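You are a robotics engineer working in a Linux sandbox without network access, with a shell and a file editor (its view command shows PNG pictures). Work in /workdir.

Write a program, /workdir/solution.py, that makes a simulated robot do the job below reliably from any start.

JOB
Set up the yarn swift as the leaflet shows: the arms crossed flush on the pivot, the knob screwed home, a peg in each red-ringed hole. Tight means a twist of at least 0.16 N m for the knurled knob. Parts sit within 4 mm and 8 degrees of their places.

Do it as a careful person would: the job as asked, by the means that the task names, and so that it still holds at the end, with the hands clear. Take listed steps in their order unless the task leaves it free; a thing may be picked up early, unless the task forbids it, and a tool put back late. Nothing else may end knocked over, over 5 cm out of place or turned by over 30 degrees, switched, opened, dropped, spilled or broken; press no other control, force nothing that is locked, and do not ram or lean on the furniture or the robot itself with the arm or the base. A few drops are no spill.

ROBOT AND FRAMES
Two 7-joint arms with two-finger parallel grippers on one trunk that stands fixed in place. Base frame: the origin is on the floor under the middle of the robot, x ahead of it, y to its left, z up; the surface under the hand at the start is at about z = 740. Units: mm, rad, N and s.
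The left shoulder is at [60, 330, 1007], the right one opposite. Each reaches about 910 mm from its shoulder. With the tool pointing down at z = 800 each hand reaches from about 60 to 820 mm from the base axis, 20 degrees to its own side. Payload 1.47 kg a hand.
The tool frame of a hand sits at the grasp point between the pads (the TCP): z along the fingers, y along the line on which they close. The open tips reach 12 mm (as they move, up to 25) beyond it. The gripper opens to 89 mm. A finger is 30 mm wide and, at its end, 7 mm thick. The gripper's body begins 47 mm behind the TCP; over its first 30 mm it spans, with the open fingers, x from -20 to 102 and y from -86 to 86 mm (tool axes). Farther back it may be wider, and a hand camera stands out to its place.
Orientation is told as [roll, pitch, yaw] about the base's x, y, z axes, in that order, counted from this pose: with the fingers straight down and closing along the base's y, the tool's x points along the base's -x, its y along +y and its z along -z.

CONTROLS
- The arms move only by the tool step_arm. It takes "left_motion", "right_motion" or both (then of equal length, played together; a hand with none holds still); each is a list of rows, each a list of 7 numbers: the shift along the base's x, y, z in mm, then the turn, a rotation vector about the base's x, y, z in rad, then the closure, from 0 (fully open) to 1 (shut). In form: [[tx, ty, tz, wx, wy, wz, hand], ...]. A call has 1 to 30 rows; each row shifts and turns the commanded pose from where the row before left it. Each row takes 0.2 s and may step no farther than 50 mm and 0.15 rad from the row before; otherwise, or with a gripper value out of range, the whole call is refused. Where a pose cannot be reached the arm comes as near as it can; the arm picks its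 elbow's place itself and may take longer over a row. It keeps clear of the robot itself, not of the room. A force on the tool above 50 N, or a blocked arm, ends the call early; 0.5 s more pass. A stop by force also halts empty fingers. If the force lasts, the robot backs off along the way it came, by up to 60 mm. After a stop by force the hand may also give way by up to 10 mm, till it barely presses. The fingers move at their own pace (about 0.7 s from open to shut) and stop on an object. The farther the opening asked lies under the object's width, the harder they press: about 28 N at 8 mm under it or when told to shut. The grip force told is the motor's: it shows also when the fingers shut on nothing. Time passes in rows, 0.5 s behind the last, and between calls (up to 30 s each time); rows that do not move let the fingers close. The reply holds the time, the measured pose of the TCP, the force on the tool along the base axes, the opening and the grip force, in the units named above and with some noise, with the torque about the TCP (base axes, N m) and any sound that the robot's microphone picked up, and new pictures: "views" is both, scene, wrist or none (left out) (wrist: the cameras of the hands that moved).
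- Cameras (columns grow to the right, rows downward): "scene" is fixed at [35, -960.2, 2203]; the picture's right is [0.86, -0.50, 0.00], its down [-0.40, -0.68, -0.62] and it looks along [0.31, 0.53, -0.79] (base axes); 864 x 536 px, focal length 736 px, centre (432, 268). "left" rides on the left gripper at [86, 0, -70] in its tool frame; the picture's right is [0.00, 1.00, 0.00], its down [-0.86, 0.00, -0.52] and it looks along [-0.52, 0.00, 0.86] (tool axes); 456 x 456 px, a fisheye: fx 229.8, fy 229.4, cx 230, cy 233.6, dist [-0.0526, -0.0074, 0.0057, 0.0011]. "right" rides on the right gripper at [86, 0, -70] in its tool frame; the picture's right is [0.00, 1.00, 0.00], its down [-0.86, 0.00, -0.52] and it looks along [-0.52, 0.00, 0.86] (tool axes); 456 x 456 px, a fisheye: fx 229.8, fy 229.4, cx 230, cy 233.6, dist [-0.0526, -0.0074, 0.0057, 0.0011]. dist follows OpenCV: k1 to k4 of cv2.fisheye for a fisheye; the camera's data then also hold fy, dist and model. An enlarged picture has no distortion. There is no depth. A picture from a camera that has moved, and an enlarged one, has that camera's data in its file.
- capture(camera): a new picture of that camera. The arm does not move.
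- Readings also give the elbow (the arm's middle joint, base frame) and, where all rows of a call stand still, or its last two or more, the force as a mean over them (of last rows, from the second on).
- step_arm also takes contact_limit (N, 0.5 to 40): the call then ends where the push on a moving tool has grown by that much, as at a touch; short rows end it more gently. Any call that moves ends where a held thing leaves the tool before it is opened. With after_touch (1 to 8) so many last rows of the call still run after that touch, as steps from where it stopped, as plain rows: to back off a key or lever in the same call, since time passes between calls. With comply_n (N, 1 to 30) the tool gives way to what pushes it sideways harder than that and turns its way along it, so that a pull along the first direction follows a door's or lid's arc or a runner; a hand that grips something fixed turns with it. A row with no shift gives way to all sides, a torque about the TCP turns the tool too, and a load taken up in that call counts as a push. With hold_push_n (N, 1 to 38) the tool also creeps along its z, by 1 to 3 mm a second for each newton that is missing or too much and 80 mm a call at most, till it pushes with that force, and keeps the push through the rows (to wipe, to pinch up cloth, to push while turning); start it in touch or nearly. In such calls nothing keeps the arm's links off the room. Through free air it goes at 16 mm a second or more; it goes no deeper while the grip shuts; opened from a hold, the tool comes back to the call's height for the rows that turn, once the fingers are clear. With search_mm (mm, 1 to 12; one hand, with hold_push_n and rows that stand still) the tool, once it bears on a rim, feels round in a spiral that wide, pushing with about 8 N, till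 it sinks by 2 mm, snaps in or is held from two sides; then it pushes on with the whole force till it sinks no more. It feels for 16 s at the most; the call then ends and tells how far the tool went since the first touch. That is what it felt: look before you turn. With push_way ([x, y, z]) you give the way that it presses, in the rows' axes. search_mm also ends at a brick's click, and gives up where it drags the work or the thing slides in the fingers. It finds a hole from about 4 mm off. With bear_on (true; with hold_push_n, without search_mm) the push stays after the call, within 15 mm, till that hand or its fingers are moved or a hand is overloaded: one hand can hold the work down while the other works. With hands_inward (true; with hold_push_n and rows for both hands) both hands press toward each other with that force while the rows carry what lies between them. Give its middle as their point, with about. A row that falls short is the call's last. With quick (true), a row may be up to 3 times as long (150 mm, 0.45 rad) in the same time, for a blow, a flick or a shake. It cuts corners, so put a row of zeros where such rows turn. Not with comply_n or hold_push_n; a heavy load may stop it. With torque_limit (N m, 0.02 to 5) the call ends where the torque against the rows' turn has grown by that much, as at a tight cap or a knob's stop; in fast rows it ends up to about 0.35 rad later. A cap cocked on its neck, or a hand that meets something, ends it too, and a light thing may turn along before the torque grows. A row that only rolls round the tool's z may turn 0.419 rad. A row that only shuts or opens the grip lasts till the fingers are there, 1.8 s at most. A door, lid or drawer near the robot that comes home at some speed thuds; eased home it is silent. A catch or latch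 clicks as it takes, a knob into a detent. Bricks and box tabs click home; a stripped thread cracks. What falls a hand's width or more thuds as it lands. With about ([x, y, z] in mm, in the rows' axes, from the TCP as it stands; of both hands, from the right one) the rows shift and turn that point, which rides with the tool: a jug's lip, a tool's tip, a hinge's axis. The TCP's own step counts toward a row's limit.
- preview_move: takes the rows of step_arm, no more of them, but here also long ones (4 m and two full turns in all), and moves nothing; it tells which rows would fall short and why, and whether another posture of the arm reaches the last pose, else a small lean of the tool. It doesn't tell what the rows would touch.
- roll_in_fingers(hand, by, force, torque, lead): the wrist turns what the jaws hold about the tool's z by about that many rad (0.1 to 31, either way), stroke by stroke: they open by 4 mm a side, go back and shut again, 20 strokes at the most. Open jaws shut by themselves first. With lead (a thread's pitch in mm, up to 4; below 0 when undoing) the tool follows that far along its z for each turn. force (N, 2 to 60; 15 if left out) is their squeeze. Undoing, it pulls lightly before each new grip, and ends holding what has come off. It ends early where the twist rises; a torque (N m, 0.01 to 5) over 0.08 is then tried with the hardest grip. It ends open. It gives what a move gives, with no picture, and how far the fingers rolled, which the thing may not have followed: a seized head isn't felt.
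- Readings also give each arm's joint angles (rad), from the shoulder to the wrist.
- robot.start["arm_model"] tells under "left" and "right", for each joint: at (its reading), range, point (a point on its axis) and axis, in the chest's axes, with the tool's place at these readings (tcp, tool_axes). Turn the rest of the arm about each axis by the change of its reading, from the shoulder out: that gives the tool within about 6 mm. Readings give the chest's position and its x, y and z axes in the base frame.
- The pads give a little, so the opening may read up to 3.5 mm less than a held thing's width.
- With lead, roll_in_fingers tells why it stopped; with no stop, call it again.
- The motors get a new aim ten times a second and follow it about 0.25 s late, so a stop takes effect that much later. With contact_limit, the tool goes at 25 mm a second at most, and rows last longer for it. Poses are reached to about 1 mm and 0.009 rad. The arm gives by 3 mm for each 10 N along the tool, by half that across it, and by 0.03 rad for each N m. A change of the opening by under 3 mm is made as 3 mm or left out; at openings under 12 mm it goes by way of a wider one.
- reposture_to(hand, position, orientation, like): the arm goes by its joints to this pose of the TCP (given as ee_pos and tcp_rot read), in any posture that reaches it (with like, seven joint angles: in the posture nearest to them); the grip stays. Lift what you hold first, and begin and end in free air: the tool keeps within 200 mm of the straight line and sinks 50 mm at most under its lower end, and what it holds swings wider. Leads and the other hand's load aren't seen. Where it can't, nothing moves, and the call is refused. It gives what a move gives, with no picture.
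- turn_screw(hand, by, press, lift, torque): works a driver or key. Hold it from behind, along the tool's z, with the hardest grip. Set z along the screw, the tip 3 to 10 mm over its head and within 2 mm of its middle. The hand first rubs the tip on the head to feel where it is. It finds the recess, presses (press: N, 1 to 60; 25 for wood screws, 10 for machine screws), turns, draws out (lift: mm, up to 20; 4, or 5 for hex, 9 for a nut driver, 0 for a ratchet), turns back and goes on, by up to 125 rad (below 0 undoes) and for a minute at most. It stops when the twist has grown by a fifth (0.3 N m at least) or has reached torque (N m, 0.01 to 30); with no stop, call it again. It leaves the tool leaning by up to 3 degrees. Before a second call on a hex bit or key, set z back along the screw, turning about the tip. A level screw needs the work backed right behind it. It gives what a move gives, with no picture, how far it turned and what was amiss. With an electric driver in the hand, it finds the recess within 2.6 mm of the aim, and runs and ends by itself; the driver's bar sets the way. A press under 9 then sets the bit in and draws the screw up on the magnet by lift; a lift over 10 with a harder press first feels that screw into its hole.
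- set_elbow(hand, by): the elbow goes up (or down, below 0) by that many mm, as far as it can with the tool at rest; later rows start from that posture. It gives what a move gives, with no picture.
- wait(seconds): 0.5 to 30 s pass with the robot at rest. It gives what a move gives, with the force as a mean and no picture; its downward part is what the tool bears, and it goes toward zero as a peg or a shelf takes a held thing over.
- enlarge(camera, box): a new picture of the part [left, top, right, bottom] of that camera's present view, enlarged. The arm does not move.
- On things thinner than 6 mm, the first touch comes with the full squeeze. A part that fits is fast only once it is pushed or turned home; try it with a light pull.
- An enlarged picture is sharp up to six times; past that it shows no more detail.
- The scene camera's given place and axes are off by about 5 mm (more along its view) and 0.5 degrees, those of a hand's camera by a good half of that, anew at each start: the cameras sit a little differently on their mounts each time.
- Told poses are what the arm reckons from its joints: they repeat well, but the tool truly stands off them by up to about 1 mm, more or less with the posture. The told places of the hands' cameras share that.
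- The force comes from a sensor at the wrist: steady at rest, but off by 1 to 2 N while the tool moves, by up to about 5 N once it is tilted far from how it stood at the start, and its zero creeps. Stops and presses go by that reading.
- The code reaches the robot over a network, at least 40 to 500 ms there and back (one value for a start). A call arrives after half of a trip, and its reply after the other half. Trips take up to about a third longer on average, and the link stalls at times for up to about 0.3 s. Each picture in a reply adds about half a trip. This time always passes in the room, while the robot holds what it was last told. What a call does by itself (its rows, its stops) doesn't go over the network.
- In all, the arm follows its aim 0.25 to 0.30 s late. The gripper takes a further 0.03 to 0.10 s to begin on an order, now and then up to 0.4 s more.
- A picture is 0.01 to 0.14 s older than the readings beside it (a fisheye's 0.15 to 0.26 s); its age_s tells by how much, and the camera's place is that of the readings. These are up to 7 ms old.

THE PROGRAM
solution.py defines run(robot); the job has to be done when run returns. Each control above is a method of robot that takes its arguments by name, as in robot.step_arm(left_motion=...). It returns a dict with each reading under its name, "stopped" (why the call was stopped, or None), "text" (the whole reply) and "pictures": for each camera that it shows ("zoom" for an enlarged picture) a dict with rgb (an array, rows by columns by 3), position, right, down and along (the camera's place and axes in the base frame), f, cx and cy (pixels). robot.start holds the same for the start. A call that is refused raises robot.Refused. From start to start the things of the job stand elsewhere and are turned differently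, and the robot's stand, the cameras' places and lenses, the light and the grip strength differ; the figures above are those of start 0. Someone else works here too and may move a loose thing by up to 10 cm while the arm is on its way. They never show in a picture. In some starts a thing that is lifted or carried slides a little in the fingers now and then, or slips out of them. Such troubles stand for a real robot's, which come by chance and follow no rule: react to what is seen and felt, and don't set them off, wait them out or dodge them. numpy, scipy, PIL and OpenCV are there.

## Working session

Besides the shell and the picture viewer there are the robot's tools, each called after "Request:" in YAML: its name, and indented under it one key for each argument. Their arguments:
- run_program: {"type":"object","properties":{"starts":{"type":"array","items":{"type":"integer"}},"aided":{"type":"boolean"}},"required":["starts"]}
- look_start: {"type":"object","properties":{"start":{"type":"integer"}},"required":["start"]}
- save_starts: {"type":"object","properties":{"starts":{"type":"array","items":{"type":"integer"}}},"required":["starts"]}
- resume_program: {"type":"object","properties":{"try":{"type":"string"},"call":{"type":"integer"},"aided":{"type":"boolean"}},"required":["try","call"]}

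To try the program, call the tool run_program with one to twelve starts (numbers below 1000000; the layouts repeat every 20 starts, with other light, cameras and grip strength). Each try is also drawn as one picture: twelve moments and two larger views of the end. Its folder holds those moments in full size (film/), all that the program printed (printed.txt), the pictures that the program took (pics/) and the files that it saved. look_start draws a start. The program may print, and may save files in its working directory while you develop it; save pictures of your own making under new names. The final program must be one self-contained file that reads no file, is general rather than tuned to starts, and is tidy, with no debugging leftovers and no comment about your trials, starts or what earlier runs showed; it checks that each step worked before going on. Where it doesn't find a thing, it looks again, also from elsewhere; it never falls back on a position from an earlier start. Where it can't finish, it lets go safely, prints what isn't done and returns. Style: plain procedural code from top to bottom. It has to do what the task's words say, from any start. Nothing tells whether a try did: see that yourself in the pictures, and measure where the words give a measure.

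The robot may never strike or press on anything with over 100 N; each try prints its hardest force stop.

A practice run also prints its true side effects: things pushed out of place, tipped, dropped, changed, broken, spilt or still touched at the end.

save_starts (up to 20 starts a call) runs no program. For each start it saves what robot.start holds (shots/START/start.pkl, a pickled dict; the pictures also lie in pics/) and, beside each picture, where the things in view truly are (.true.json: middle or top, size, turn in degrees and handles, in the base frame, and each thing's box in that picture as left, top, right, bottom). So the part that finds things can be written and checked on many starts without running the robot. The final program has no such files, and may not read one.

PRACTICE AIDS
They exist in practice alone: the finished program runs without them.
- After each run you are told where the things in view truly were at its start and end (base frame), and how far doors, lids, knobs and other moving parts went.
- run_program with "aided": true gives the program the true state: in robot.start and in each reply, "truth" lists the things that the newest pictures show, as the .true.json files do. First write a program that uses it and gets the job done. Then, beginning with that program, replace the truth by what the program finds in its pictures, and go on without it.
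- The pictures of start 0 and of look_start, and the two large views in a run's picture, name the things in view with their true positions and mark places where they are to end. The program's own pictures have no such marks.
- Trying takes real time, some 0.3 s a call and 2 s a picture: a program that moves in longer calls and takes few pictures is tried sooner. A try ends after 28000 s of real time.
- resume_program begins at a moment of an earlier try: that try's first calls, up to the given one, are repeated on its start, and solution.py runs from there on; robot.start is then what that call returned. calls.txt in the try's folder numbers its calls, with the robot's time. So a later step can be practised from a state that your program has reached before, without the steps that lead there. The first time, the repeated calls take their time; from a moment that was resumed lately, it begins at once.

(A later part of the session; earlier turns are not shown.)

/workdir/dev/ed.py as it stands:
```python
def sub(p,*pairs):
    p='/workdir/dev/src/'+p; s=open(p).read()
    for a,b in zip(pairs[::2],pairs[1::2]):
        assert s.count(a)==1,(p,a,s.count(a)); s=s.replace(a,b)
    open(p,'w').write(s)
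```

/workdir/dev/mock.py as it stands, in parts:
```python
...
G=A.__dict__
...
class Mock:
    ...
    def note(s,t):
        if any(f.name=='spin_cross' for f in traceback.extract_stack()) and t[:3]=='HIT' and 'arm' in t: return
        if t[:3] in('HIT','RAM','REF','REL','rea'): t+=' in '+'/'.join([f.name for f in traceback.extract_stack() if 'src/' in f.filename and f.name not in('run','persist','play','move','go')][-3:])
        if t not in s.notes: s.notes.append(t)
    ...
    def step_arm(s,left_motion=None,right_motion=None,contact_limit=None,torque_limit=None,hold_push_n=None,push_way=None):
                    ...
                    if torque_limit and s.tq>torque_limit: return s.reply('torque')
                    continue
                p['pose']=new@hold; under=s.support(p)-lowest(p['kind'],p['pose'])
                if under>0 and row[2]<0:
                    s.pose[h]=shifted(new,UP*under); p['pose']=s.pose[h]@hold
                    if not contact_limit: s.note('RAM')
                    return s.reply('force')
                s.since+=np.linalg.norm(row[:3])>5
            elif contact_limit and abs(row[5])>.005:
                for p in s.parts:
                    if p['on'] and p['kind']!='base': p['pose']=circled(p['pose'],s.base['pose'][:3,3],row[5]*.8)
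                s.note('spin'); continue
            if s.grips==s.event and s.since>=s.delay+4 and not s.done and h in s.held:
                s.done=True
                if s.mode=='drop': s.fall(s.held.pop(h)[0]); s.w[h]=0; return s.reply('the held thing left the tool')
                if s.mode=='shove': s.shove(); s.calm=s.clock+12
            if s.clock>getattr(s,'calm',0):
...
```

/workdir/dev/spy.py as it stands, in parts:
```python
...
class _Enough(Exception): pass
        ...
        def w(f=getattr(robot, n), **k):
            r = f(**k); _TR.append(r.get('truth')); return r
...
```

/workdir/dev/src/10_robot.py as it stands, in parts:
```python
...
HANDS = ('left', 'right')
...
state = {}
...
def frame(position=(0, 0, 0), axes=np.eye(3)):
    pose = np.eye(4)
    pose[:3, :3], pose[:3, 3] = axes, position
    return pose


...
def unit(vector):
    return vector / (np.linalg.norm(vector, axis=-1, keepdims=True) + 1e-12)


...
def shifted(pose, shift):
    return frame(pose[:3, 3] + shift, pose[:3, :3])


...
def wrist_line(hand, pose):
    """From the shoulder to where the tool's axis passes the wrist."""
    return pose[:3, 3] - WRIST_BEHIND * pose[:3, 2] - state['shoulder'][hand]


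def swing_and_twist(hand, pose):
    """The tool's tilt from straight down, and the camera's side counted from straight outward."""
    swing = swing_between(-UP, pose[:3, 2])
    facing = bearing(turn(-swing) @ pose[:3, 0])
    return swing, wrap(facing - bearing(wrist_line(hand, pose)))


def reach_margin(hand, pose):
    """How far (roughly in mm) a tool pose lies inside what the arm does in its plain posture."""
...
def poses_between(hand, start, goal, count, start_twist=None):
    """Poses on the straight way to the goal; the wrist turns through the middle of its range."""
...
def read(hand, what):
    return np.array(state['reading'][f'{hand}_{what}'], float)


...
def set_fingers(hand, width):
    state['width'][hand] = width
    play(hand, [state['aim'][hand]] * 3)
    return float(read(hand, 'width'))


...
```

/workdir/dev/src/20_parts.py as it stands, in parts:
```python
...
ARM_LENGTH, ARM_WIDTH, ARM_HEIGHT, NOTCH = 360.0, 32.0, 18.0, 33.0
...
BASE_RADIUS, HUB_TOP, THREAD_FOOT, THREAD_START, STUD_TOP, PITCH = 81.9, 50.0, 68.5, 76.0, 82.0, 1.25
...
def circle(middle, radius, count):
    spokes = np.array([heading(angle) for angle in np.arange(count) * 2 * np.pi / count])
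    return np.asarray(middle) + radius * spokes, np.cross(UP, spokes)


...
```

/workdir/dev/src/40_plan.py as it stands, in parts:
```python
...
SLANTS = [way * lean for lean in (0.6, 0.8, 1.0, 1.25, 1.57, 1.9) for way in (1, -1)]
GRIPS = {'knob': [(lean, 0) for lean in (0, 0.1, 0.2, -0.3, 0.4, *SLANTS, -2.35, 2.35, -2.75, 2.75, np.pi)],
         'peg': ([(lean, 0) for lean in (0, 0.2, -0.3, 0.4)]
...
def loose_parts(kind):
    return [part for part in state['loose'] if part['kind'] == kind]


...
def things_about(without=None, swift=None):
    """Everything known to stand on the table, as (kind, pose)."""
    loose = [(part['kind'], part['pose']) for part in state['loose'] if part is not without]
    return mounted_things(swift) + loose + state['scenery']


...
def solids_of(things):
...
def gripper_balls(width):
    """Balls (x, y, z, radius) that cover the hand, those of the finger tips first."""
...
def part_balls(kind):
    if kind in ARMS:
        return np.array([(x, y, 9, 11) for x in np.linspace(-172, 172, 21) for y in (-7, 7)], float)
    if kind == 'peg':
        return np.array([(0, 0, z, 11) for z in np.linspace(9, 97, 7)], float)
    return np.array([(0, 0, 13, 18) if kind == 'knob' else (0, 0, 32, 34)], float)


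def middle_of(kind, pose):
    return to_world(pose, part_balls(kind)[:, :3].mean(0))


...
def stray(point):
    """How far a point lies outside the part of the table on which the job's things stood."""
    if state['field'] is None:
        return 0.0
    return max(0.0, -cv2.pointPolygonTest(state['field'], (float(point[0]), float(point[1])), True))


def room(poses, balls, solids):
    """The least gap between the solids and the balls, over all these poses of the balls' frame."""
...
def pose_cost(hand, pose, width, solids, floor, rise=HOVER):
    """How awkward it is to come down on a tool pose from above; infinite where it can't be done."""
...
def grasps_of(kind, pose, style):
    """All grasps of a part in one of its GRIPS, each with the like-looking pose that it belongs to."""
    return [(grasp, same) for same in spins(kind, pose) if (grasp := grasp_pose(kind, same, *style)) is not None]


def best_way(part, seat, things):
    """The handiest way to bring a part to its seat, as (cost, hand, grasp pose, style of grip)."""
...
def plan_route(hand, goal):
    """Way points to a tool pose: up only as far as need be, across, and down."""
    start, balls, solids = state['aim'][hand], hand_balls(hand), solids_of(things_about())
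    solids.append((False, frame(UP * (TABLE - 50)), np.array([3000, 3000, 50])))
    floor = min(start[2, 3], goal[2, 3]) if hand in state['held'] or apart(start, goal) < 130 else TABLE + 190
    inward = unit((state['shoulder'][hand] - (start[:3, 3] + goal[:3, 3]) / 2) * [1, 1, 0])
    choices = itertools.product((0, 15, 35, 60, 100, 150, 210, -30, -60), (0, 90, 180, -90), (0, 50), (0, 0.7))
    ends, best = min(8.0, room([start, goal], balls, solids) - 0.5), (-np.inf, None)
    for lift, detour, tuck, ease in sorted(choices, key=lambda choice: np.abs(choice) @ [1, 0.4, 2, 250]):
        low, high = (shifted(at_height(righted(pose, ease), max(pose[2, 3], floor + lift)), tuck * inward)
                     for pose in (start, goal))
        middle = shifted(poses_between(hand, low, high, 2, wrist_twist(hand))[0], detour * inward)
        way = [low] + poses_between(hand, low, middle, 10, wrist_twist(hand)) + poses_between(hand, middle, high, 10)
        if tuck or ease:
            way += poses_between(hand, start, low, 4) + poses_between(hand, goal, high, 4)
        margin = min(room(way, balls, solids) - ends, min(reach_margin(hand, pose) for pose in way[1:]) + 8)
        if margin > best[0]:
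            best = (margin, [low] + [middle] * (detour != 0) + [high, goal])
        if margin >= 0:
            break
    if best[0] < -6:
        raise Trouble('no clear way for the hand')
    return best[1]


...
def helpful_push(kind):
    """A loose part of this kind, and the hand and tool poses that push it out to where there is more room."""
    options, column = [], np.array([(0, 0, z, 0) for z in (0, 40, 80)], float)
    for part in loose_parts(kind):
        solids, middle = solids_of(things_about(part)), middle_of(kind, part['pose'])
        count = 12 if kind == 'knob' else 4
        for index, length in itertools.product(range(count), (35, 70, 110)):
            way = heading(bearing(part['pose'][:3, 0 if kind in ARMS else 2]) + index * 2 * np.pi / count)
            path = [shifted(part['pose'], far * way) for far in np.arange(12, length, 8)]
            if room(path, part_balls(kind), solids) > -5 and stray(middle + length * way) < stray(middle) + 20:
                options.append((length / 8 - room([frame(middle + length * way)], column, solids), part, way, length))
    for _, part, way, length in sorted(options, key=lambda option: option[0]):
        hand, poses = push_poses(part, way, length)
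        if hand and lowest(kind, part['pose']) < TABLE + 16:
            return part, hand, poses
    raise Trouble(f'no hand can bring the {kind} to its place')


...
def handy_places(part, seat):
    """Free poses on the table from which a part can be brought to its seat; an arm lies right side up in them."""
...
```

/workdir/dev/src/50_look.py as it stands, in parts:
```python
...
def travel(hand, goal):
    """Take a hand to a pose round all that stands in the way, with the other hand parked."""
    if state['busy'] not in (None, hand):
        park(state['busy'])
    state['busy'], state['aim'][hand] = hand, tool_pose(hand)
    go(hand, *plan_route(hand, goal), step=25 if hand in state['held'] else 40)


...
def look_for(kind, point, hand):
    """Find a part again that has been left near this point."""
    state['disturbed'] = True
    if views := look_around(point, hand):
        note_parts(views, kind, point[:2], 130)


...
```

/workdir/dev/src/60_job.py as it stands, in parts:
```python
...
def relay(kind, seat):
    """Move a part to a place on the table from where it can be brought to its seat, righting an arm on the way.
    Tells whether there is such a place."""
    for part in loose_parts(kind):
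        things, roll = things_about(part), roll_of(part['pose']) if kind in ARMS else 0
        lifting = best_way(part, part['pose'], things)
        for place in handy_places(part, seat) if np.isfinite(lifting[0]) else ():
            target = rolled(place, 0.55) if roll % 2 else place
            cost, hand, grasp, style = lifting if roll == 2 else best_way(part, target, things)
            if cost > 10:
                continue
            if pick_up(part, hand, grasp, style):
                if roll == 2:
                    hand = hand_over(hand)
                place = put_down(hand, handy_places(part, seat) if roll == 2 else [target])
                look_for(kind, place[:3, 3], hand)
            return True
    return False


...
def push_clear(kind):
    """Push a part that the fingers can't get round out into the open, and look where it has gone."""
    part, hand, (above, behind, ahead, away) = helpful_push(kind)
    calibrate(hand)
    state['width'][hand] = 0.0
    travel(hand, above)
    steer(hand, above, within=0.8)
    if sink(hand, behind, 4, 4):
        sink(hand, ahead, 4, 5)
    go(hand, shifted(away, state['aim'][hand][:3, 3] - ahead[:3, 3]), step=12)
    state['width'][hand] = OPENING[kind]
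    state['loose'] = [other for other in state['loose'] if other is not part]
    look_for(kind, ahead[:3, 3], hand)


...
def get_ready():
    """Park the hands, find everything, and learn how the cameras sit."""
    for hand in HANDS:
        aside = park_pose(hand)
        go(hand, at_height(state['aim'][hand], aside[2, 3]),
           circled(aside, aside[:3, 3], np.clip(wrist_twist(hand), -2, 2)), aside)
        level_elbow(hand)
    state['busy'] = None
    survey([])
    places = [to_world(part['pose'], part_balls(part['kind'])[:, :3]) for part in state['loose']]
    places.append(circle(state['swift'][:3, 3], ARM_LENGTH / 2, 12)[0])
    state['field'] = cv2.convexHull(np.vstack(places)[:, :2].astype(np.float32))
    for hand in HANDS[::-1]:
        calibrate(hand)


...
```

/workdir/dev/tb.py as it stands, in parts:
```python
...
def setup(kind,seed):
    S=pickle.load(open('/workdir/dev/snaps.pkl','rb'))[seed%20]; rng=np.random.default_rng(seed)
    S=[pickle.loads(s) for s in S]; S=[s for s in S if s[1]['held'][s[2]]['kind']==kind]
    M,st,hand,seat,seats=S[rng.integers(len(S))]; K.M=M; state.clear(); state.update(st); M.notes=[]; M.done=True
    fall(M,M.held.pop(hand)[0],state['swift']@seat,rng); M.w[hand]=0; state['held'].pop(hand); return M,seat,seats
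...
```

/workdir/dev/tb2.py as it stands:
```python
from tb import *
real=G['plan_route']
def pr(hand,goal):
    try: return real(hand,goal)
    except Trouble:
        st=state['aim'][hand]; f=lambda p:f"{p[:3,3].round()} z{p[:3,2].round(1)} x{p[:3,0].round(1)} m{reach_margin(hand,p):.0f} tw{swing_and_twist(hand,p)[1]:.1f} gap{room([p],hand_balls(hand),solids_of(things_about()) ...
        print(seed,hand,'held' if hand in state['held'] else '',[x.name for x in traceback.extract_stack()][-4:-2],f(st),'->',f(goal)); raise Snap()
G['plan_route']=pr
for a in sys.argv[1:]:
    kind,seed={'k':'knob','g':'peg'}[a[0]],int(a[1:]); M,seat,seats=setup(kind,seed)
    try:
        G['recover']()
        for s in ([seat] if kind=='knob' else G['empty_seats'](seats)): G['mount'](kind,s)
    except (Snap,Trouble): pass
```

View /workdir/dev/m.png

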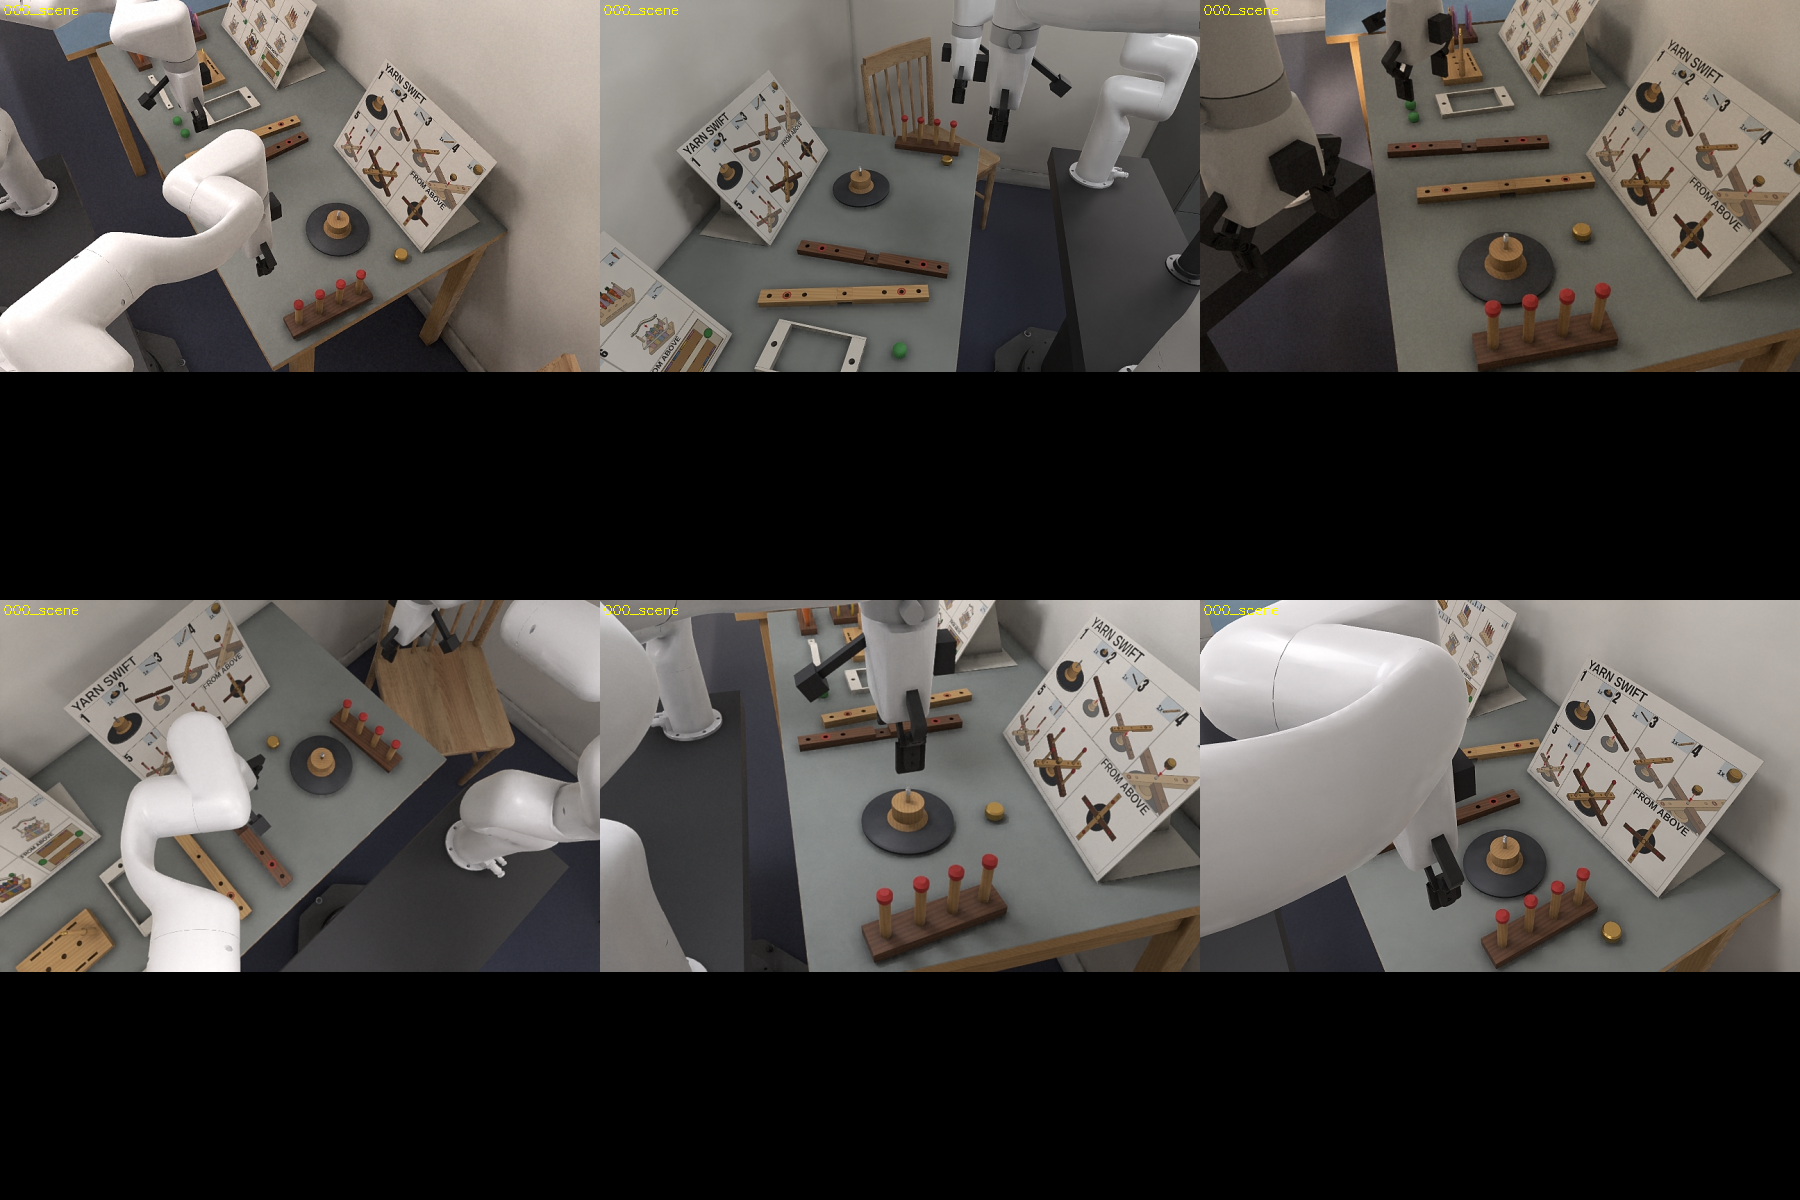

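```bash
cd /workdir/dev; export OMP_NUM_THREADS=1; python - <<'E'
from ed import sub
sub('60_job.py',"circle(state['swift'][:3, 3], ARM_LENGTH / 2, 12)","circle(state['swift'][:3, 3], BASE_RADIUS + 20, 12)")
E
time python tb.py snap; (timeout 500 python tb.py k 0 50 > /tmp/k.txt 2>&1 &) ; timeout 500 python tb.py g 0 40 > /tmp/g.txt 2>&1; cut -c1-330 /tmp/k.txt /tmp/g.txt
```

```text
The yarn swift is set up.
The yarn swift is set up.
The yarn swift is set up.
The yarn swift is set up.
The yarn swift is set up.
The yarn swift is set up.
The yarn swift is set up.
The yarn swift is set up.
The yarn swift is set up.
The yarn swift is set up.
The yarn swift is set up.
The yarn swift is set up.
The yarn swift is set up.
The yarn swift is set up.
The yarn swift is set up.
The yarn swift is set up.
The yarn swift is set up.
The yarn swift is set up.
The yarn swift is set up.
The yarn swift is set up.
Still running in the background as job /tmp/bash_jobs.1000/e6713fe89b25 (pid 15659).
real	2m1.033s
user	1m58.497s
sys	0m1.578s
```

```bash
cut -c1-300 /tmp/k.txt /tmp/g.txt
```

```text
1 FAIL 304s ['fell knob [ 677. -233.] up -1.0 gap 5', 'HIT knob with hand in fetch/push_clear/sink', 'HIT knob with hand in mount/fetch/push_clear'] the knob could not be picked up.
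0 FAIL 235s ['fell peg [ 455. -379.] up 0.0 gap 0'] the peg could not be picked up.
```

```bash
cd /workdir/dev; export OMP_NUM_THREADS=1; cat > tb3.py <<'E'
# tb3.py g0 k1 ...: trace of the high-level recovery steps in the mock
from tb import *
import cProfile,pstats
def tr(name,show=lambda r:''):
    f=G[name]
    def g(*a,**k):
        t=time.time()
        try: r=f(*a,**k)
        except Trouble as e: print(f'  {name} {time.time()-t:.1f}s TROUBLE {e}'); raise
        p=[p for p in K.M.parts if p['kind']==kind and not p['on'] and (kind=='knob' or p['pose'][2,2]<.9)]
        print(f'  {name} {time.time()-t:.1f}s',show(r),[(middle_of(kind,q['pose'])[:2].round().tolist(),round(q['pose'][2,2],1)) for q in p],flush=True); return r
    G[name]=g
tr('relay',str); tr('helpful_spin',lambda r:f'{r:.2f}'); tr('push_clear'); tr('pick_up',str); tr('plan_step',lambda r:f'{r[0][0]:.1f} {r[0][1]} {r[0][3]}'if 0 else '') if 0 else None
for a in sys.argv[1:]:
    if a[0]=='-': continue
    kind,seed={'k':'knob','g':'peg'}[a[0]],int(a[1:]); M,seat,seats=setup(kind,seed); print(a,M.notes,'base',M.base['pose'][:2,3].round())
    pr=cProfile.Profile()
    if '-p' in sys.argv: pr.enable()
    try:
        G['recover']()
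        for s in ([seat] if kind=='knob' else G['empty_seats'](seats)): G['mount'](kind,s)
    except (Snap,Trouble) as e: print('  END',e)
    print('  ',M.notes[1:])
    if '-p' in sys.argv: pr.disable(); pstats.Stats(pr).sort_stats('cumtime').print_stats(28)
E
(timeout 400 python tb3.py k1 -p > /tmp/k.txt 2>&1 &); timeout 400 python tb3.py g0 > /tmp/g.txt 2>&1; sleep 45; cut -c1-160 /tmp/k.txt /tmp/g.txt
```

```text
k1 ['fell knob [ 677. -233.] up -1.0 gap 5'] base [606. -17.]
  relay 0.1s False [([677.0, -233.0], np.float64(-1.0))]
  helpful_spin 9.2s 0.00 [([677.0, -233.0], np.float64(-1.0))]
  push_clear 1.3s  [([677.0, -233.0], np.float64(-1.0))]
  relay 0.1s False [([677.0, -233.0], np.float64(-1.0))]
  helpful_spin 9.3s 0.00 [([677.0, -233.0], np.float64(-1.0))]
  push_clear 1.2s  [([677.0, -233.0], np.float64(-1.0))]
  relay 0.1s False [([677.0, -233.0], np.float64(-1.0))]
  helpful_spin 9.9s 0.00 [([677.0, -233.0], np.float64(-1.0))]
  push_clear 1.1s  [([677.0, -233.0], np.float64(-1.0))]
  relay 0.1s False [([677.0, -233.0], np.float64(-1.0))]
  helpful_spin 9.5s 0.00 [([677.0, -233.0], np.float64(-1.0))]
  push_clear 1.3s  [([677.0, -233.0], np.float64(-1.0))]
  relay 0.1s False [([677.0, -233.0], np.float64(-1.0))]
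  helpful_spin 10.4s 0.00 [([677.0, -233.0], np.float64(-1.0))]
  push_clear 1.4s  [([677.0, -233.0], np.float64(-1.0))]
  relay 0.1s False [([677.0, -233.0], np.float64(-1.0))]
  helpful_spin 10.5s 0.00 [([677.0, -233.0], np.float64(-1.0))]
  push_clear 1.4s  [([677.0, -233.0], np.float64(-1.0))]
  relay 0.1s False [([677.0, -233.0], np.float64(-1.0))]
  helpful_spin 9.2s 0.00 [([677.0, -233.0], np.float64(-1.0))]
  push_clear 1.1s  [([677.0, -233.0], np.float64(-1.0))]
  relay 0.1s False [([677.0, -233.0], np.float64(-1.0))]
  helpful_spin 9.2s 0.00 [([677.0, -233.0], np.float64(-1.0))]
  push_clear 1.2s  [([677.0, -233.0], np.float64(-1.0))]
  relay 0.1s False [([677.0, -233.0], np.float64(-1.0))]
  helpful_spin 9.6s 0.00 [([677.0, -233.0], np.float64(-1.0))]
  push_clear 1.2s  [([677.0, -233.0], np.float64(-1.0))]
  relay 0.1s False [([677.0, -233.0], np.float64(-1.0))]
  helpful_spin 9.5s 0.00 [([677.0, -233.0], np.float64(-1.0))]
  push_clear 1.3s  [([677.0, -233.0], np.float64(-1.0))]
  relay 0.1s False [([677.0, -233.0], np.float64(-1.0))]
  helpful_spin 9.3s 0.00 [([677.0, -233.0], np.float64(-1.0))]
  push_clear 1.2s  [([677.0, -233.0], np.float64(-1.0))]
  relay 0.1s False [([677.0, -233.0], np.float64(-1.0))]
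g0 ['fell peg [ 455. -379.] up 0.0 gap 0'] base [ 557. -120.]
  relay 0.1s False [([455.0, -379.0], np.float64(0.0))]
  helpful_spin 5.7s 0.00 [([455.0, -379.0], np.float64(0.0))]
  push_clear 0.3s  [([455.0, -379.0], np.float64(0.0))]
  relay 0.1s False [([455.0, -379.0], np.float64(0.0))]
  helpful_spin 6.5s 0.00 [([455.0, -379.0], np.float64(0.0))]
  push_clear 0.3s  [([455.0, -379.0], np.float64(0.0))]
  relay 0.1s False [([455.0, -379.0], np.float64(0.0))]
  helpful_spin 5.8s 0.00 [([455.0, -379.0], np.float64(0.0))]
  push_clear 0.3s  [([455.0, -379.0], np.float64(0.0))]
  relay 0.1s False [([455.0, -379.0], np.float64(0.0))]
  helpful_spin 6.2s 0.00 [([455.0, -379.0], np.float64(0.0))]
  push_clear 0.3s  [([455.0, -379.0], np.float64(0.0))]
  relay 0.1s False [([455.0, -379.0], np.float64(0.0))]
  helpful_spin 6.1s 0.00 [([455.0, -379.0], np.float64(0.0))]
  push_clear 0.3s  [([455.0, -379.0], np.float64(0.0))]
  relay 0.1s False [([455.0, -379.0], np.float64(0.0))]
  helpful_spin 5.8s 0.00 [([455.0, -379.0], np.float64(0.0))]
  push_clear 0.3s  [([455.0, -379.0], np.float64(0.0))]
  relay 0.1s False [([455.0, -379.0], np.float64(0.0))]
  helpful_spin 6.6s 0.00 [([455.0, -379.0], np.float64(0.0))]
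  push_clear 0.3s  [([455.0, -379.0], np.float64(0.0))]
  relay 0.1s False [([455.0, -379.0], np.float64(0.0))]
  helpful_spin 6.8s 0.00 [([455.0, -379.0], np.float64(0.0))]
  push_clear 0.3s  [([455.0, -379.0], np.float64(0.0))]
  relay 0.1s False [([455.0, -379.0], np.float64(0.0))]
  helpful_spin 6.8s 0.00 [([455.0, -379.0], np.float64(0.0))]
  push_clear 0.3s  [([455.0, -379.0], np.float64(0.0))]
  relay 0.1s False [([455.0, -379.0], np.float64(0.0))]
  helpful_spin 6.7s 0.00 [([455.0, -379.0], np.float64(0.0))]
  push_clear 0.3s  [([455.0, -379.0], np.float64(0.0))]
  relay 0.1s False [([455.0, -379.0], np.float64(0.0))]
  helpful_spin 6.2s 0.00 [([455.0, -379.0], np.float64(0.0))]
  push_clear 0.3s  [([455.0, -379.0], np.float64(0.0))]
  relay 0.1s False [([455.0, -379.0], np.float64(0.0))]
  helpful_spin 5.4s 0.00 [([455.0, -379.0], np.float64(0.0))]
  push_clear 0.3s  [([455.0, -379.0], np.float64(0.0))]
  END the peg could not be picked up
   []
```

```bash
cd /workdir/dev; export OMP_NUM_THREADS=1; python - <<'E'
s=open('mock.py').read()
s=s.replace("""            elif contact_limit and abs(row[5])>.005:""","""            elif contact_limit and s.w[h]<5 and abs(row[2])<.3 and np.hypot(*row[:2])>.5:
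                for p in s.parts:
                    for _ in range(12):
                        if not p['on'] and room([new],gripper_balls(0),solids_of([(p['kind'],p['pose'])]))<0: p['pose']=shifted(p['pose'],unit(row[:3]*[1,1,0])); s.note('pushed')
            elif contact_limit and abs(row[5])>.005:""")
open('mock.py','w').write(s)
s=open('tb3.py').read().replace("round(q['pose'][2,2],1)","round(float(q['pose'][2,2]),1)"); open('tb3.py','w').write(s)
E
(timeout 200 python tb3.py k1 > /tmp/k.txt 2>&1 &); timeout 200 python tb3.py g0 -p > /tmp/g.txt 2>&1; sleep 25; cut -c1-160 /tmp/k.txt /tmp/g.txt
```

```text
k1 ['fell knob [ 677. -233.] up -1.0 gap 5'] base [606. -17.]
  relay 0.1s False [([677.0, -233.0], -1.0)]
  helpful_spin 6.5s 0.00 [([677.0, -233.0], -1.0)]
  push_clear 1.0s  [([693.0, -205.0], -1.0)]
g0 ['fell peg [ 455. -379.] up 0.0 gap 0'] base [ 557. -120.]
  relay 0.1s False [([455.0, -379.0], 0.0)]
  helpful_spin 7.6s 0.00 [([455.0, -379.0], 0.0)]
  push_clear 0.4s  [([488.0, -379.0], 0.0)]
  relay 0.1s False [([488.0, -379.0], 0.0)]
  helpful_spin 8.2s 0.00 [([488.0, -379.0], 0.0)]
  push_clear 0.4s  [([493.0, -379.0], 0.0)]
  END no loose peg was found
   ['pushed']
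         14756792 function calls (14645370 primitive calls) in 17.240 seconds

   Ordered by: cumulative time
   List reduced from 334 to 28 due to restriction <28>

   ncalls  tottime  percall  cumtime  percall filename:lineno(function)
        1    0.000    0.000   17.065   17.065 /workdir/dev/src/60_job.py:458(mount)
        1    0.000    0.000   17.065   17.065 /workdir/dev/src/60_job.py:186(fetch)
        6    0.000    0.000   16.816    2.803 /workdir/dev/tb3.py:6(g)
      166    0.138    0.001   16.203    0.098 /workdir/dev/src/40_plan.py:160(best_way)
        2    0.001    0.000   15.824    7.912 /workdir/dev/src/40_plan.py:298(helpful_spin)
    17264    0.110    0.000   10.222    0.001 /workdir/dev/src/40_plan.py:155(grasps_of)
240121/128711    0.149    0.000    8.784    0.000 {built-in method builtins.min}
       82    0.001    0.000    8.033    0.098 /workdir/dev/src/40_plan.py:200(plan_step)
   172640    1.566    0.000    8.009    0.000 /workdir/dev/src/40_plan.py:139(grasp_pose)
       82    0.000    0.000    7.975    0.097 /workdir/dev/src/40_plan.py:293(lifting_cost)
      164    0.001    0.000    7.974    0.049 /workdir/dev/src/40_plan.py:295(<genexpr>)
    18631    0.159    0.000    5.501    0.000 /workdir/dev/src/40_plan.py:103(pose_cost)
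    35617    0.586    0.000    4.017    0.000 /workdir/dev/src/10_robot.py:120(reach_margin)
   748991    0.364    0.000    3.848    0.000 /workdir/dev/src/10_robot.py:35(turn)
   748991    3.194    0.000    3.194    0.000 {Rodrigues}
   174096    0.566    0.000    2.520    0.000 /workdir/dev/src/10_robot.py:101(tool_axes)
    36393    0.154    0.000    2.474    0.000 /workdir/dev/src/10_robot.py:113(swing_and_twist)
    17264    0.092    0.000    2.104    0.000 /workdir/dev/src/40_plan.py:121(spins)
   189998    0.415    0.000    1.990    0.000 /workdir/dev/src/10_robot.py:71(spun)
    36455    0.164    0.000    1.922    0.000 /workdir/dev/src/10_robot.py:90(swing_between)
    80226    0.047    0.000    1.461    0.000 /workdir/dev/src/20_parts.py:32(lowest)
    12587    0.446    0.000    1.314    0.000 /workdir/dev/src/40_plan.py:91(room)
   719046    1.293    0.000    1.293    0.000 /workdir/dev/src/20_parts.py:37(<genexpr>)
   151855    0.337    0.000    1.002    0.000 /workdir/dev/src/10_robot.py:43(unit)
   335363    0.367    0.000    0.964    0.000 /workdir/dev/src/10_robot.py:29(frame)
```

```bash
cd /workdir/dev; export OMP_NUM_THREADS=1; python - <<'E'
from ed import sub
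sub('40_plan.py',"""        for index, length in itertools.product(range(count), (35, 70, 110)):""","""        for index, length in itertools.product(range(count), (35, 70, 110, 160)):""",
"""            if room(path, part_balls(kind), solids) > -5 and stray(middle + length * way) < stray(middle) + 20:
                options.append((length / 8 - room([frame(middle + length * way)], column, solids), part, way, length))
""","""            end = middle + length * way
            if room(path, part_balls(kind), solids) > -5 and stray(end) < stray(middle) + 20:
                far = min(np.linalg.norm((end - shoulder)[:2]) for shoulder in state['shoulder'].values())
                cost = length / 8 + max(far - 560, 0) / 3 - min(room([frame(end)], column, solids), 70)
                options.append((cost, part, way, length))
""")
sub('60_job.py',"""        for place in handy_places(part, seat) if np.isfinite(lifting[0]) else ():""","""        for place in itertools.islice(handy_places(part, seat), 60 * np.isfinite(lifting[0])):""",
"""    look_for(kind, ahead[:3, 3], hand)""","""    look_for(kind, middle_of(kind, shifted(part['pose'], (ahead - behind)[:3, 3])), hand)""")
E
sed -i 's/60 \* np.isfinite(lifting\[0\]))/60 if np.isfinite(lifting[0]) else 0)/' src/60_job.py
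(timeout 3000 python tb.py k 0 50 > /tmp/k.txt 2>&1 &) ; timeout 3000 python tb.py g 0 40 > /tmp/g.txt 2>&1; cut -c1-330 /tmp/k.txt /tmp/g.txt
```

```text

  helpful_spin 6.3s 0.00 [([720.0, -252.0], -1.0)]
  push_clear 0.5s  [([720.0, -283.0], -1.0)]
11 FAIL 250s ['fell peg [ 551. -141.] up 0.0 gap 6', 'pushed'] the peg could not be picked up.
17 OK 1s ['fell peg [ 429. -392.] up 0.0 gap 17', 'reach right -20 in fetch/pick_up/travel', 'reach right -40 in fetch/pick_up/travel', 'reach right -40 in set_in/sight_seat/travel', 'reach right -20 in set_in/sight_seat/travel'] 
19 OK 2s ['fell peg [ 578. -275.] up 0.0 gap 18', 'reach right -20 in fetch/pick_up/travel', 'reach right -40 in fetch/pick_up/travel', 'reach right -20 in set_in/sight_seat/travel', 'reach right -40 in set_in/sight_seat/travel'] 
25 OK 3s ['fell peg [493. -43.] up 0.0 gap 33', 'spin', 'reach right -40 in fetch/pick_up/travel', 'reach right -60 in fetch/pick_up/travel'] 
26 FAIL 23s ['fell peg [ 615. -162.] up 0.0 gap 0'] no hand can bring the peg to its place.
28 OK 1s ['fell peg [ 461. -226.] up 0.0 gap 25', 'reach right -20 in fetch/pick_up/travel', 'reach right -60 in fetch/pick_up/travel'] 
30 OK 5s ['fell peg [571. -75.] up 0.0 gap 0', 'spin', 'HIT peg with hand in relay/put_down/let_go', 'reach left -20 in set_in/sight_seat/travel', 'reach left -40 in set_in/sight_seat/travel'] 
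32 FAIL 13s ['fell peg [702. 342.] up 0.0 gap 0'] no hand can bring the peg to its place.
35 OK 5s ['fell peg [ 567. -180.] up 0.0 gap 33', 'spin', 'reach right -40 in fetch/pick_up/travel', 'reach right -60 in fetch/pick_up/travel'] 
failed 3
```

```bash
cd /workdir/dev; pgrep -af "tb3|tb.py"; tr -d '\000' < /tmp/k.txt | tr -s ' ' | cut -c1-300
```

```text
15764 timeout 3000 python tb.py k 0 50
 relay 49.5s False [([720.0, -252.0], -1.0)]
 helpful_spin 6.3s 0.00 [([720.0, -252.0], -1.0)]
 push_clear 0.5s [([720.0, -283.0], -1.0)]
```

View /workdir/dev/mg.png

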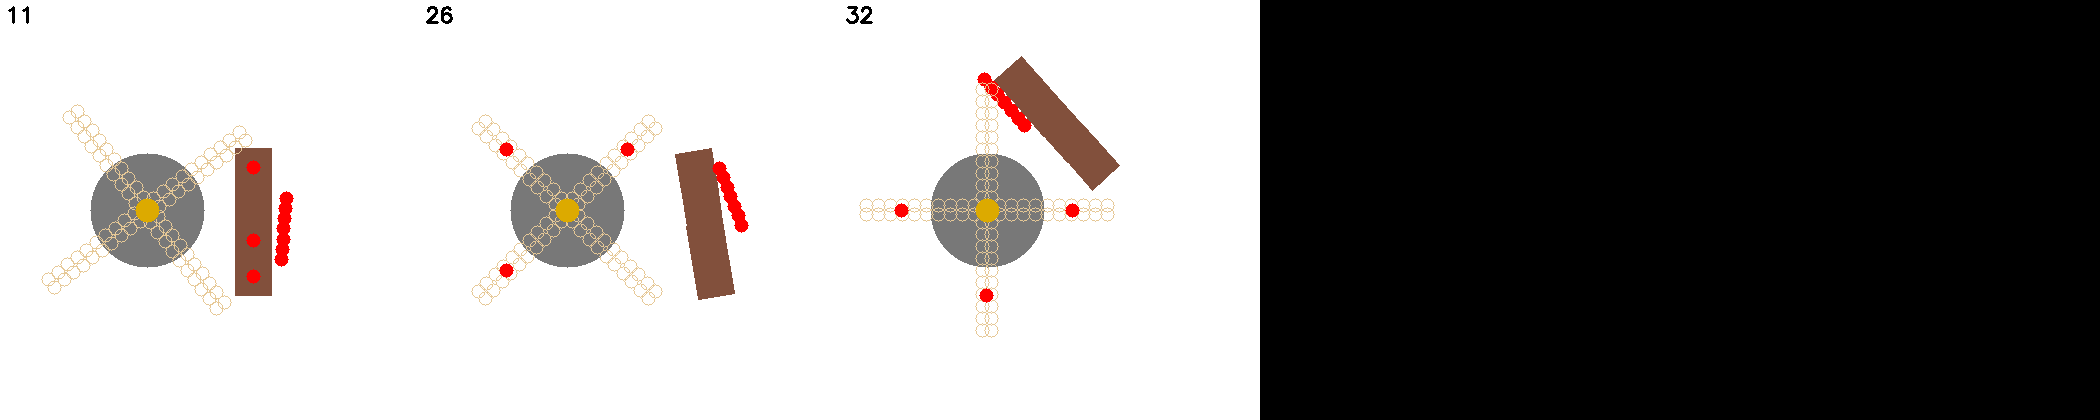

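```bash
cd /workdir/dev; export OMP_NUM_THREADS=1; pkill -f "tb.py k"; cat > /tmp/d.py <<'E'
import sys; sys.path.insert(0,'/workdir/dev')
from tb import *
M,seat,seats=setup('knob',1); G['recover'](); part=loose_parts('knob')[0]; G['examine'](part)
for xy in ((720,-283),(600,-283),(500,-283),(450,-350)):
    part['pose'][:2,3]=xy; things=things_about(part); sol=solids_of(things)
    print(xy,'lift',best_way(part,part['pose'],things)[::3])
    for lean in (2.35,-2.35,2.75,-2.75,1.9,-1.9):
        gs=grasps_of('knob',part['pose'],(lean,0)); print('  ',lean,len(gs),[np.isfinite([pose_cost(h,g,47,sol,740) for g,_ in gs]).sum() for h in HANDS])
t=time.time(); H=list(itertools.islice(handy_places(part,seat),8)); print(time.time()-t)
for p in H: print(p[:3,3].round(),p[:3,2].round(1),best_way(part,p,things)[::3],best_way(dict(part,pose=p),state['swift']@seat,things)[::3])
E
python /tmp/d.py
cat > /tmp/d2.py <<'E'
import sys; sys.path.insert(0,'/workdir/dev')
from tb import *
real=G['play']
def pl(hand,poses,**o):
    m=[reach_margin(hand,p) for p in poses]
    if m and min(m)<-15:
        print(seed,hand,[x.name for x in traceback.extract_stack()][-6:-3])
        for p in [state['aim'][hand],poses[int(np.argmin(m))],poses[-1]]: print('   ',p[:3,3].round(),p[:3,2].round(2),f'm{reach_margin(hand,p):.0f} tw{swing_and_twist(hand,p)[1]:.1f} level{np.linalg.norm(wrist_line(hand,p)[:2]):.0f}')
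    return real(hand,poses,**o)
G['play']=pl
for seed in (17,19,28):
    M,seat,seats=setup('peg',seed); G['recover']()
    for s in G['empty_seats'](seats): G['mount']('peg',s)
E
python /tmp/d2.py
```

```text
(720, -283) lift (np.float64(4.008412943125253), (3.141592653589793, 0))
   2.35 24 [np.int64(0), np.int64(0)]
   -2.35 24 [np.int64(0), np.int64(6)]
   2.75 24 [np.int64(0), np.int64(6)]
   -2.75 24 [np.int64(0), np.int64(11)]
   1.9 0 [np.int64(0), np.int64(0)]
   -1.9 0 [np.int64(0), np.int64(0)]
(600, -283) lift (np.float64(4.377610436857996), (-2.35, 0))
   2.35 24 [np.int64(0), np.int64(0)]
   -2.35 24 [np.int64(0), np.int64(8)]
   2.75 24 [np.int64(0), np.int64(7)]
   -2.75 24 [np.int64(0), np.int64(3)]
   1.9 0 [np.int64(0), np.int64(0)]
   -1.9 0 [np.int64(0), np.int64(0)]
(500, -283) lift (np.float64(4.3869689681295805), (-2.35, 0))
   2.35 24 [np.int64(0), np.int64(0)]
   -2.35 24 [np.int64(0), np.int64(9)]
   2.75 24 [np.int64(0), np.int64(6)]
   -2.75 24 [np.int64(0), np.int64(2)]
   1.9 0 [np.int64(0), np.int64(0)]
   -1.9 0 [np.int64(0), np.int64(0)]
(450, -350) lift (np.float64(3.708562492737439), (2.75, 0))
   2.35 24 [np.int64(0), np.int64(0)]
   -2.35 24 [np.int64(2), np.int64(10)]
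   2.75 24 [np.int64(1), np.int64(16)]
   -2.75 24 [np.int64(5), np.int64(14)]
   1.9 0 [np.int64(0), np.int64(0)]
   -1.9 0 [np.int64(0), np.int64(0)]
2.593702554702759
[ 720. -187.  757.] [-0. -1.  0.] (inf, None) (np.float64(3.1323560920972047), (-0.6, 0))
[489.  31. 757.] [-0.7  0.7  0. ] (inf, None) (np.float64(4.015376710337949), (0.8, 0))
[493.  40. 757.] [-1.  0.  0.] (inf, None) (np.float64(2.9146901771955074), (-0.6, 0))
[489.  49. 757.] [-0.7 -0.7  0. ] (inf, None) (np.float64(2.768763864343551), (-0.6, 0))
[760.  13. 757.] [-0. -1.  0.] (inf, None) (np.float64(3.825566770178146), (0.8, 0))
[591. 111. 757.] [0.7 0.7 0. ] (inf, None) (np.float64(3.288398203024518), (0.8, 0))
[600. 107. 757.] [0. 1. 0.] (inf, None) (np.float64(3.1137890949335127), (-0.6, 0))
[631. 111. 757.] [0.7 0.7 0. ] (inf, None) (np.float64(3.631697865594602), (0.8, 0))
17 right ['fetch', 'pick_up', 'travel']
    [ 535. -300.  960.] [ 0.  0. -1.] m140 tw0.6 level476
    [ 405. -393.  860.] [ 0.51  0.02 -0.86] m-23 tw0.3 level230
    [ 405. -393.  826.] [ 0.51  0.02 -0.86] m0 tw0.3 level230
17 right ['set_in', 'sight_seat', 'travel']
    [ 405. -393.  796.] [ 0.51  0.02 -0.86] m0 tw0.3 level230
    [ 405. -393.  871.] [ 0.51  0.02 -0.86] m-25 tw0.3 level230
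    [ 370. -285.  906.] [-0.51  0.67 -0.54] m223 tw-0.6 level453
19 right ['fetch', 'pick_up', 'travel']
    [ 515. -286.  845.] [ 0.  0. -1.] m68 tw0.0 level458
    [ 507. -280.  965.] [ 0.67  0.   -0.74] m-36 tw-0.2 level287
    [ 507. -280.  825.] [ 0.67  0.   -0.74] m57 tw-0.2 level287
19 right ['set_in', 'sight_seat', 'travel']
    [ 507. -280.  795.] [ 0.67  0.   -0.74] m57 tw-0.2 level287
    [ 507. -280.  958.] [ 0.67  0.   -0.74] m-37 tw-0.2 level287
    [ 594. -206.  935.] [-0.09  0.71 -0.7 ] m142 tw-1.3 level560
28 right ['fetch', 'pick_up', 'travel']
    [ 363. -168.  960.] [-0.  0. -1.] m113 tw-1.3 level343
    [ 456. -227.  965.] [ 0.65  0.15 -0.74] m-44 tw-0.0 level244
    [ 456. -227.  825.] [ 0.65  0.15 -0.74] m14 tw-0.0 level244
```

```bash
cd /workdir/dev; export OMP_NUM_THREADS=1; python - <<'E'
from ed import sub
sub('40_plan.py',"*SLANTS, -2.35, 2.35, -2.75, 2.75, np.pi)]","*SLANTS, -2.15, 2.55, -2.7, np.pi)]",
"""        if tuck or ease:
            way += poses_between(hand, start, low, 4) + poses_between(hand, goal, high, 4)
        margin = min(room(way, balls, solids) - ends, min(reach_margin(hand, pose) for pose in way[1:]) + 8)
""","""        ramps = poses_between(hand, start, low, 4) + poses_between(hand, goal, high, 4)
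        margin = min(room(way + ramps if tuck or ease else way, balls, solids) - ends,
                     min(reach_margin(hand, pose) for pose in way[1:] + ramps) + 8)
""")
E
(timeout 3000 python tb.py k 0 50 > /tmp/k2.txt 2>&1 &) ; timeout 560 python tb.py g 12 60 > /tmp/g.txt 2>&1; cut -c1-330 /tmp/k2.txt /tmp/g.txt
```

```text
10 OK 11s ['fell knob [ 718. -140.] up 1.0 gap 3', 'fell peg [ 730. -345.] up 0', 'RELEASED IN AIR in look_for/look_around/travel', 'pushed', 'spin'] 
35 OK 1s ['fell knob [ 752. -146.] up 0.6 gap 100'] no clear way for the hand.
17 OK 1s ['fell peg [ 429. -392.] up 0.0 gap 17', 'reach right -40 in fetch/pick_up/travel'] 
19 FAIL 3s ['fell peg [ 578. -275.] up 0.0 gap 18'] no clear way for the hand.
25 FAIL 5s ['fell peg [493. -43.] up 0.0 gap 33', 'spin'] no clear way for the hand.
26 FAIL 22s ['fell peg [ 615. -162.] up 0.0 gap 0'] no hand can bring the peg to its place.
28 OK 3s ['fell peg [ 461. -226.] up 0.0 gap 25'] no clear way for the hand.
30 OK 5s ['fell peg [571. -75.] up 0.0 gap 0', 'spin', 'HIT peg with hand in relay/put_down/let_go'] 
32 FAIL 14s ['fell peg [702. 342.] up 0.0 gap 0'] no hand can bring the peg to its place.
35 FAIL 6s ['fell peg [ 567. -180.] up 0.0 gap 33', 'spin'] no clear way for the hand.
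59 FAIL 2s ['fell peg [ 561. -267.] up 0.0 gap 47'] no clear way for the hand.
failed 6
```

```bash
cd /workdir/dev; export OMP_NUM_THREADS=1; python - <<'E'
from ed import sub
sub('60_job.py',"""    state['width'][hand] = 0.0
    travel(hand, above)
""","""    travel(hand, above)
    set_fingers(hand, 0)
""")
E
cat /tmp/k2.txt | cut -c1-300; python tb2.py g19 g25 g28 g35 g59 k35
```

```text
10 OK 11s ['fell knob [ 718. -140.] up 1.0 gap 3', 'fell peg [ 730. -345.] up 0', 'RELEASED IN AIR in look_for/look_around/travel', 'pushed', 'spin'] 
35 OK 1s ['fell knob [ 752. -146.] up 0.6 gap 100'] no clear way for the hand.
41 OK 10s ['fell knob [ 673. -218.] up 0.0 gap 1', 'fell peg [ 690. -378.] up 0', 'RELEASED IN AIR in look_for/look_around/travel', 'pushed'] 
19 right  ['fetch', 'pick_up'] [ 515. -286.  845.] z[ 0.  0. -1.] x[1.  0.1 0. ] m68 tw0.0 gap43 -> [ 507. -280.  825.] z[ 0.7  0.  -0.7] x[0.7 0.  0.7] m57 tw-0.2 gap34
25 right  ['fetch', 'pick_up'] [ 572.   97. 1002.] z[ 0.2 -0.  -1. ] x[ 1.  -0.2  0.2] m41 tw-0.9 gap96 -> [451. -75. 825.] z[ 0.5  0.4 -0.7] x[0.6 0.5 0.7] m51 tw0.1 gap41
28 right  ['fetch', 'pick_up'] [ 363. -168.  960.] z[-0.  0. -1.] x[ 0.7 -0.7 -0. ] m113 tw-1.3 gap34 -> [ 456. -227.  825.] z[ 0.7  0.1 -0.7] x[0.7 0.2 0.7] m14 tw-0.0 gap5
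35 right  ['fetch', 'pick_up'] [ 554.  -21. 1010.] z[ 0. -0. -1.] x[ 1.  -0.2  0. ] m73 tw-0.8 gap100 -> [ 515. -191.  825.] z[ 0.7  0.1 -0.7] x[0.7 0.1 0.7] m48 tw-0.1 gap28
59 right  ['fetch', 'pick_up'] [ 516. -273.  845.] z[-0.  0. -1.] x[ 1.   0.1 -0. ] m69 tw0.0 gap30 -> [ 508. -269.  825.] z[ 0.7  0.  -0.7] x[0.7 0.  0.7] m56 tw-0.1 gap23
35 right held ['set_in', 'sight_seat'] [ 751. -147.  794.] z[ 0.1  0.  -1. ] x[1.  0.3 0.1] m30 tw0.0 gap90 -> [505. -51. 878.] z[ 0.7  0.4 -0.5] x[0.5 0.3 0.8] m88 tw-0.1 gap45
```

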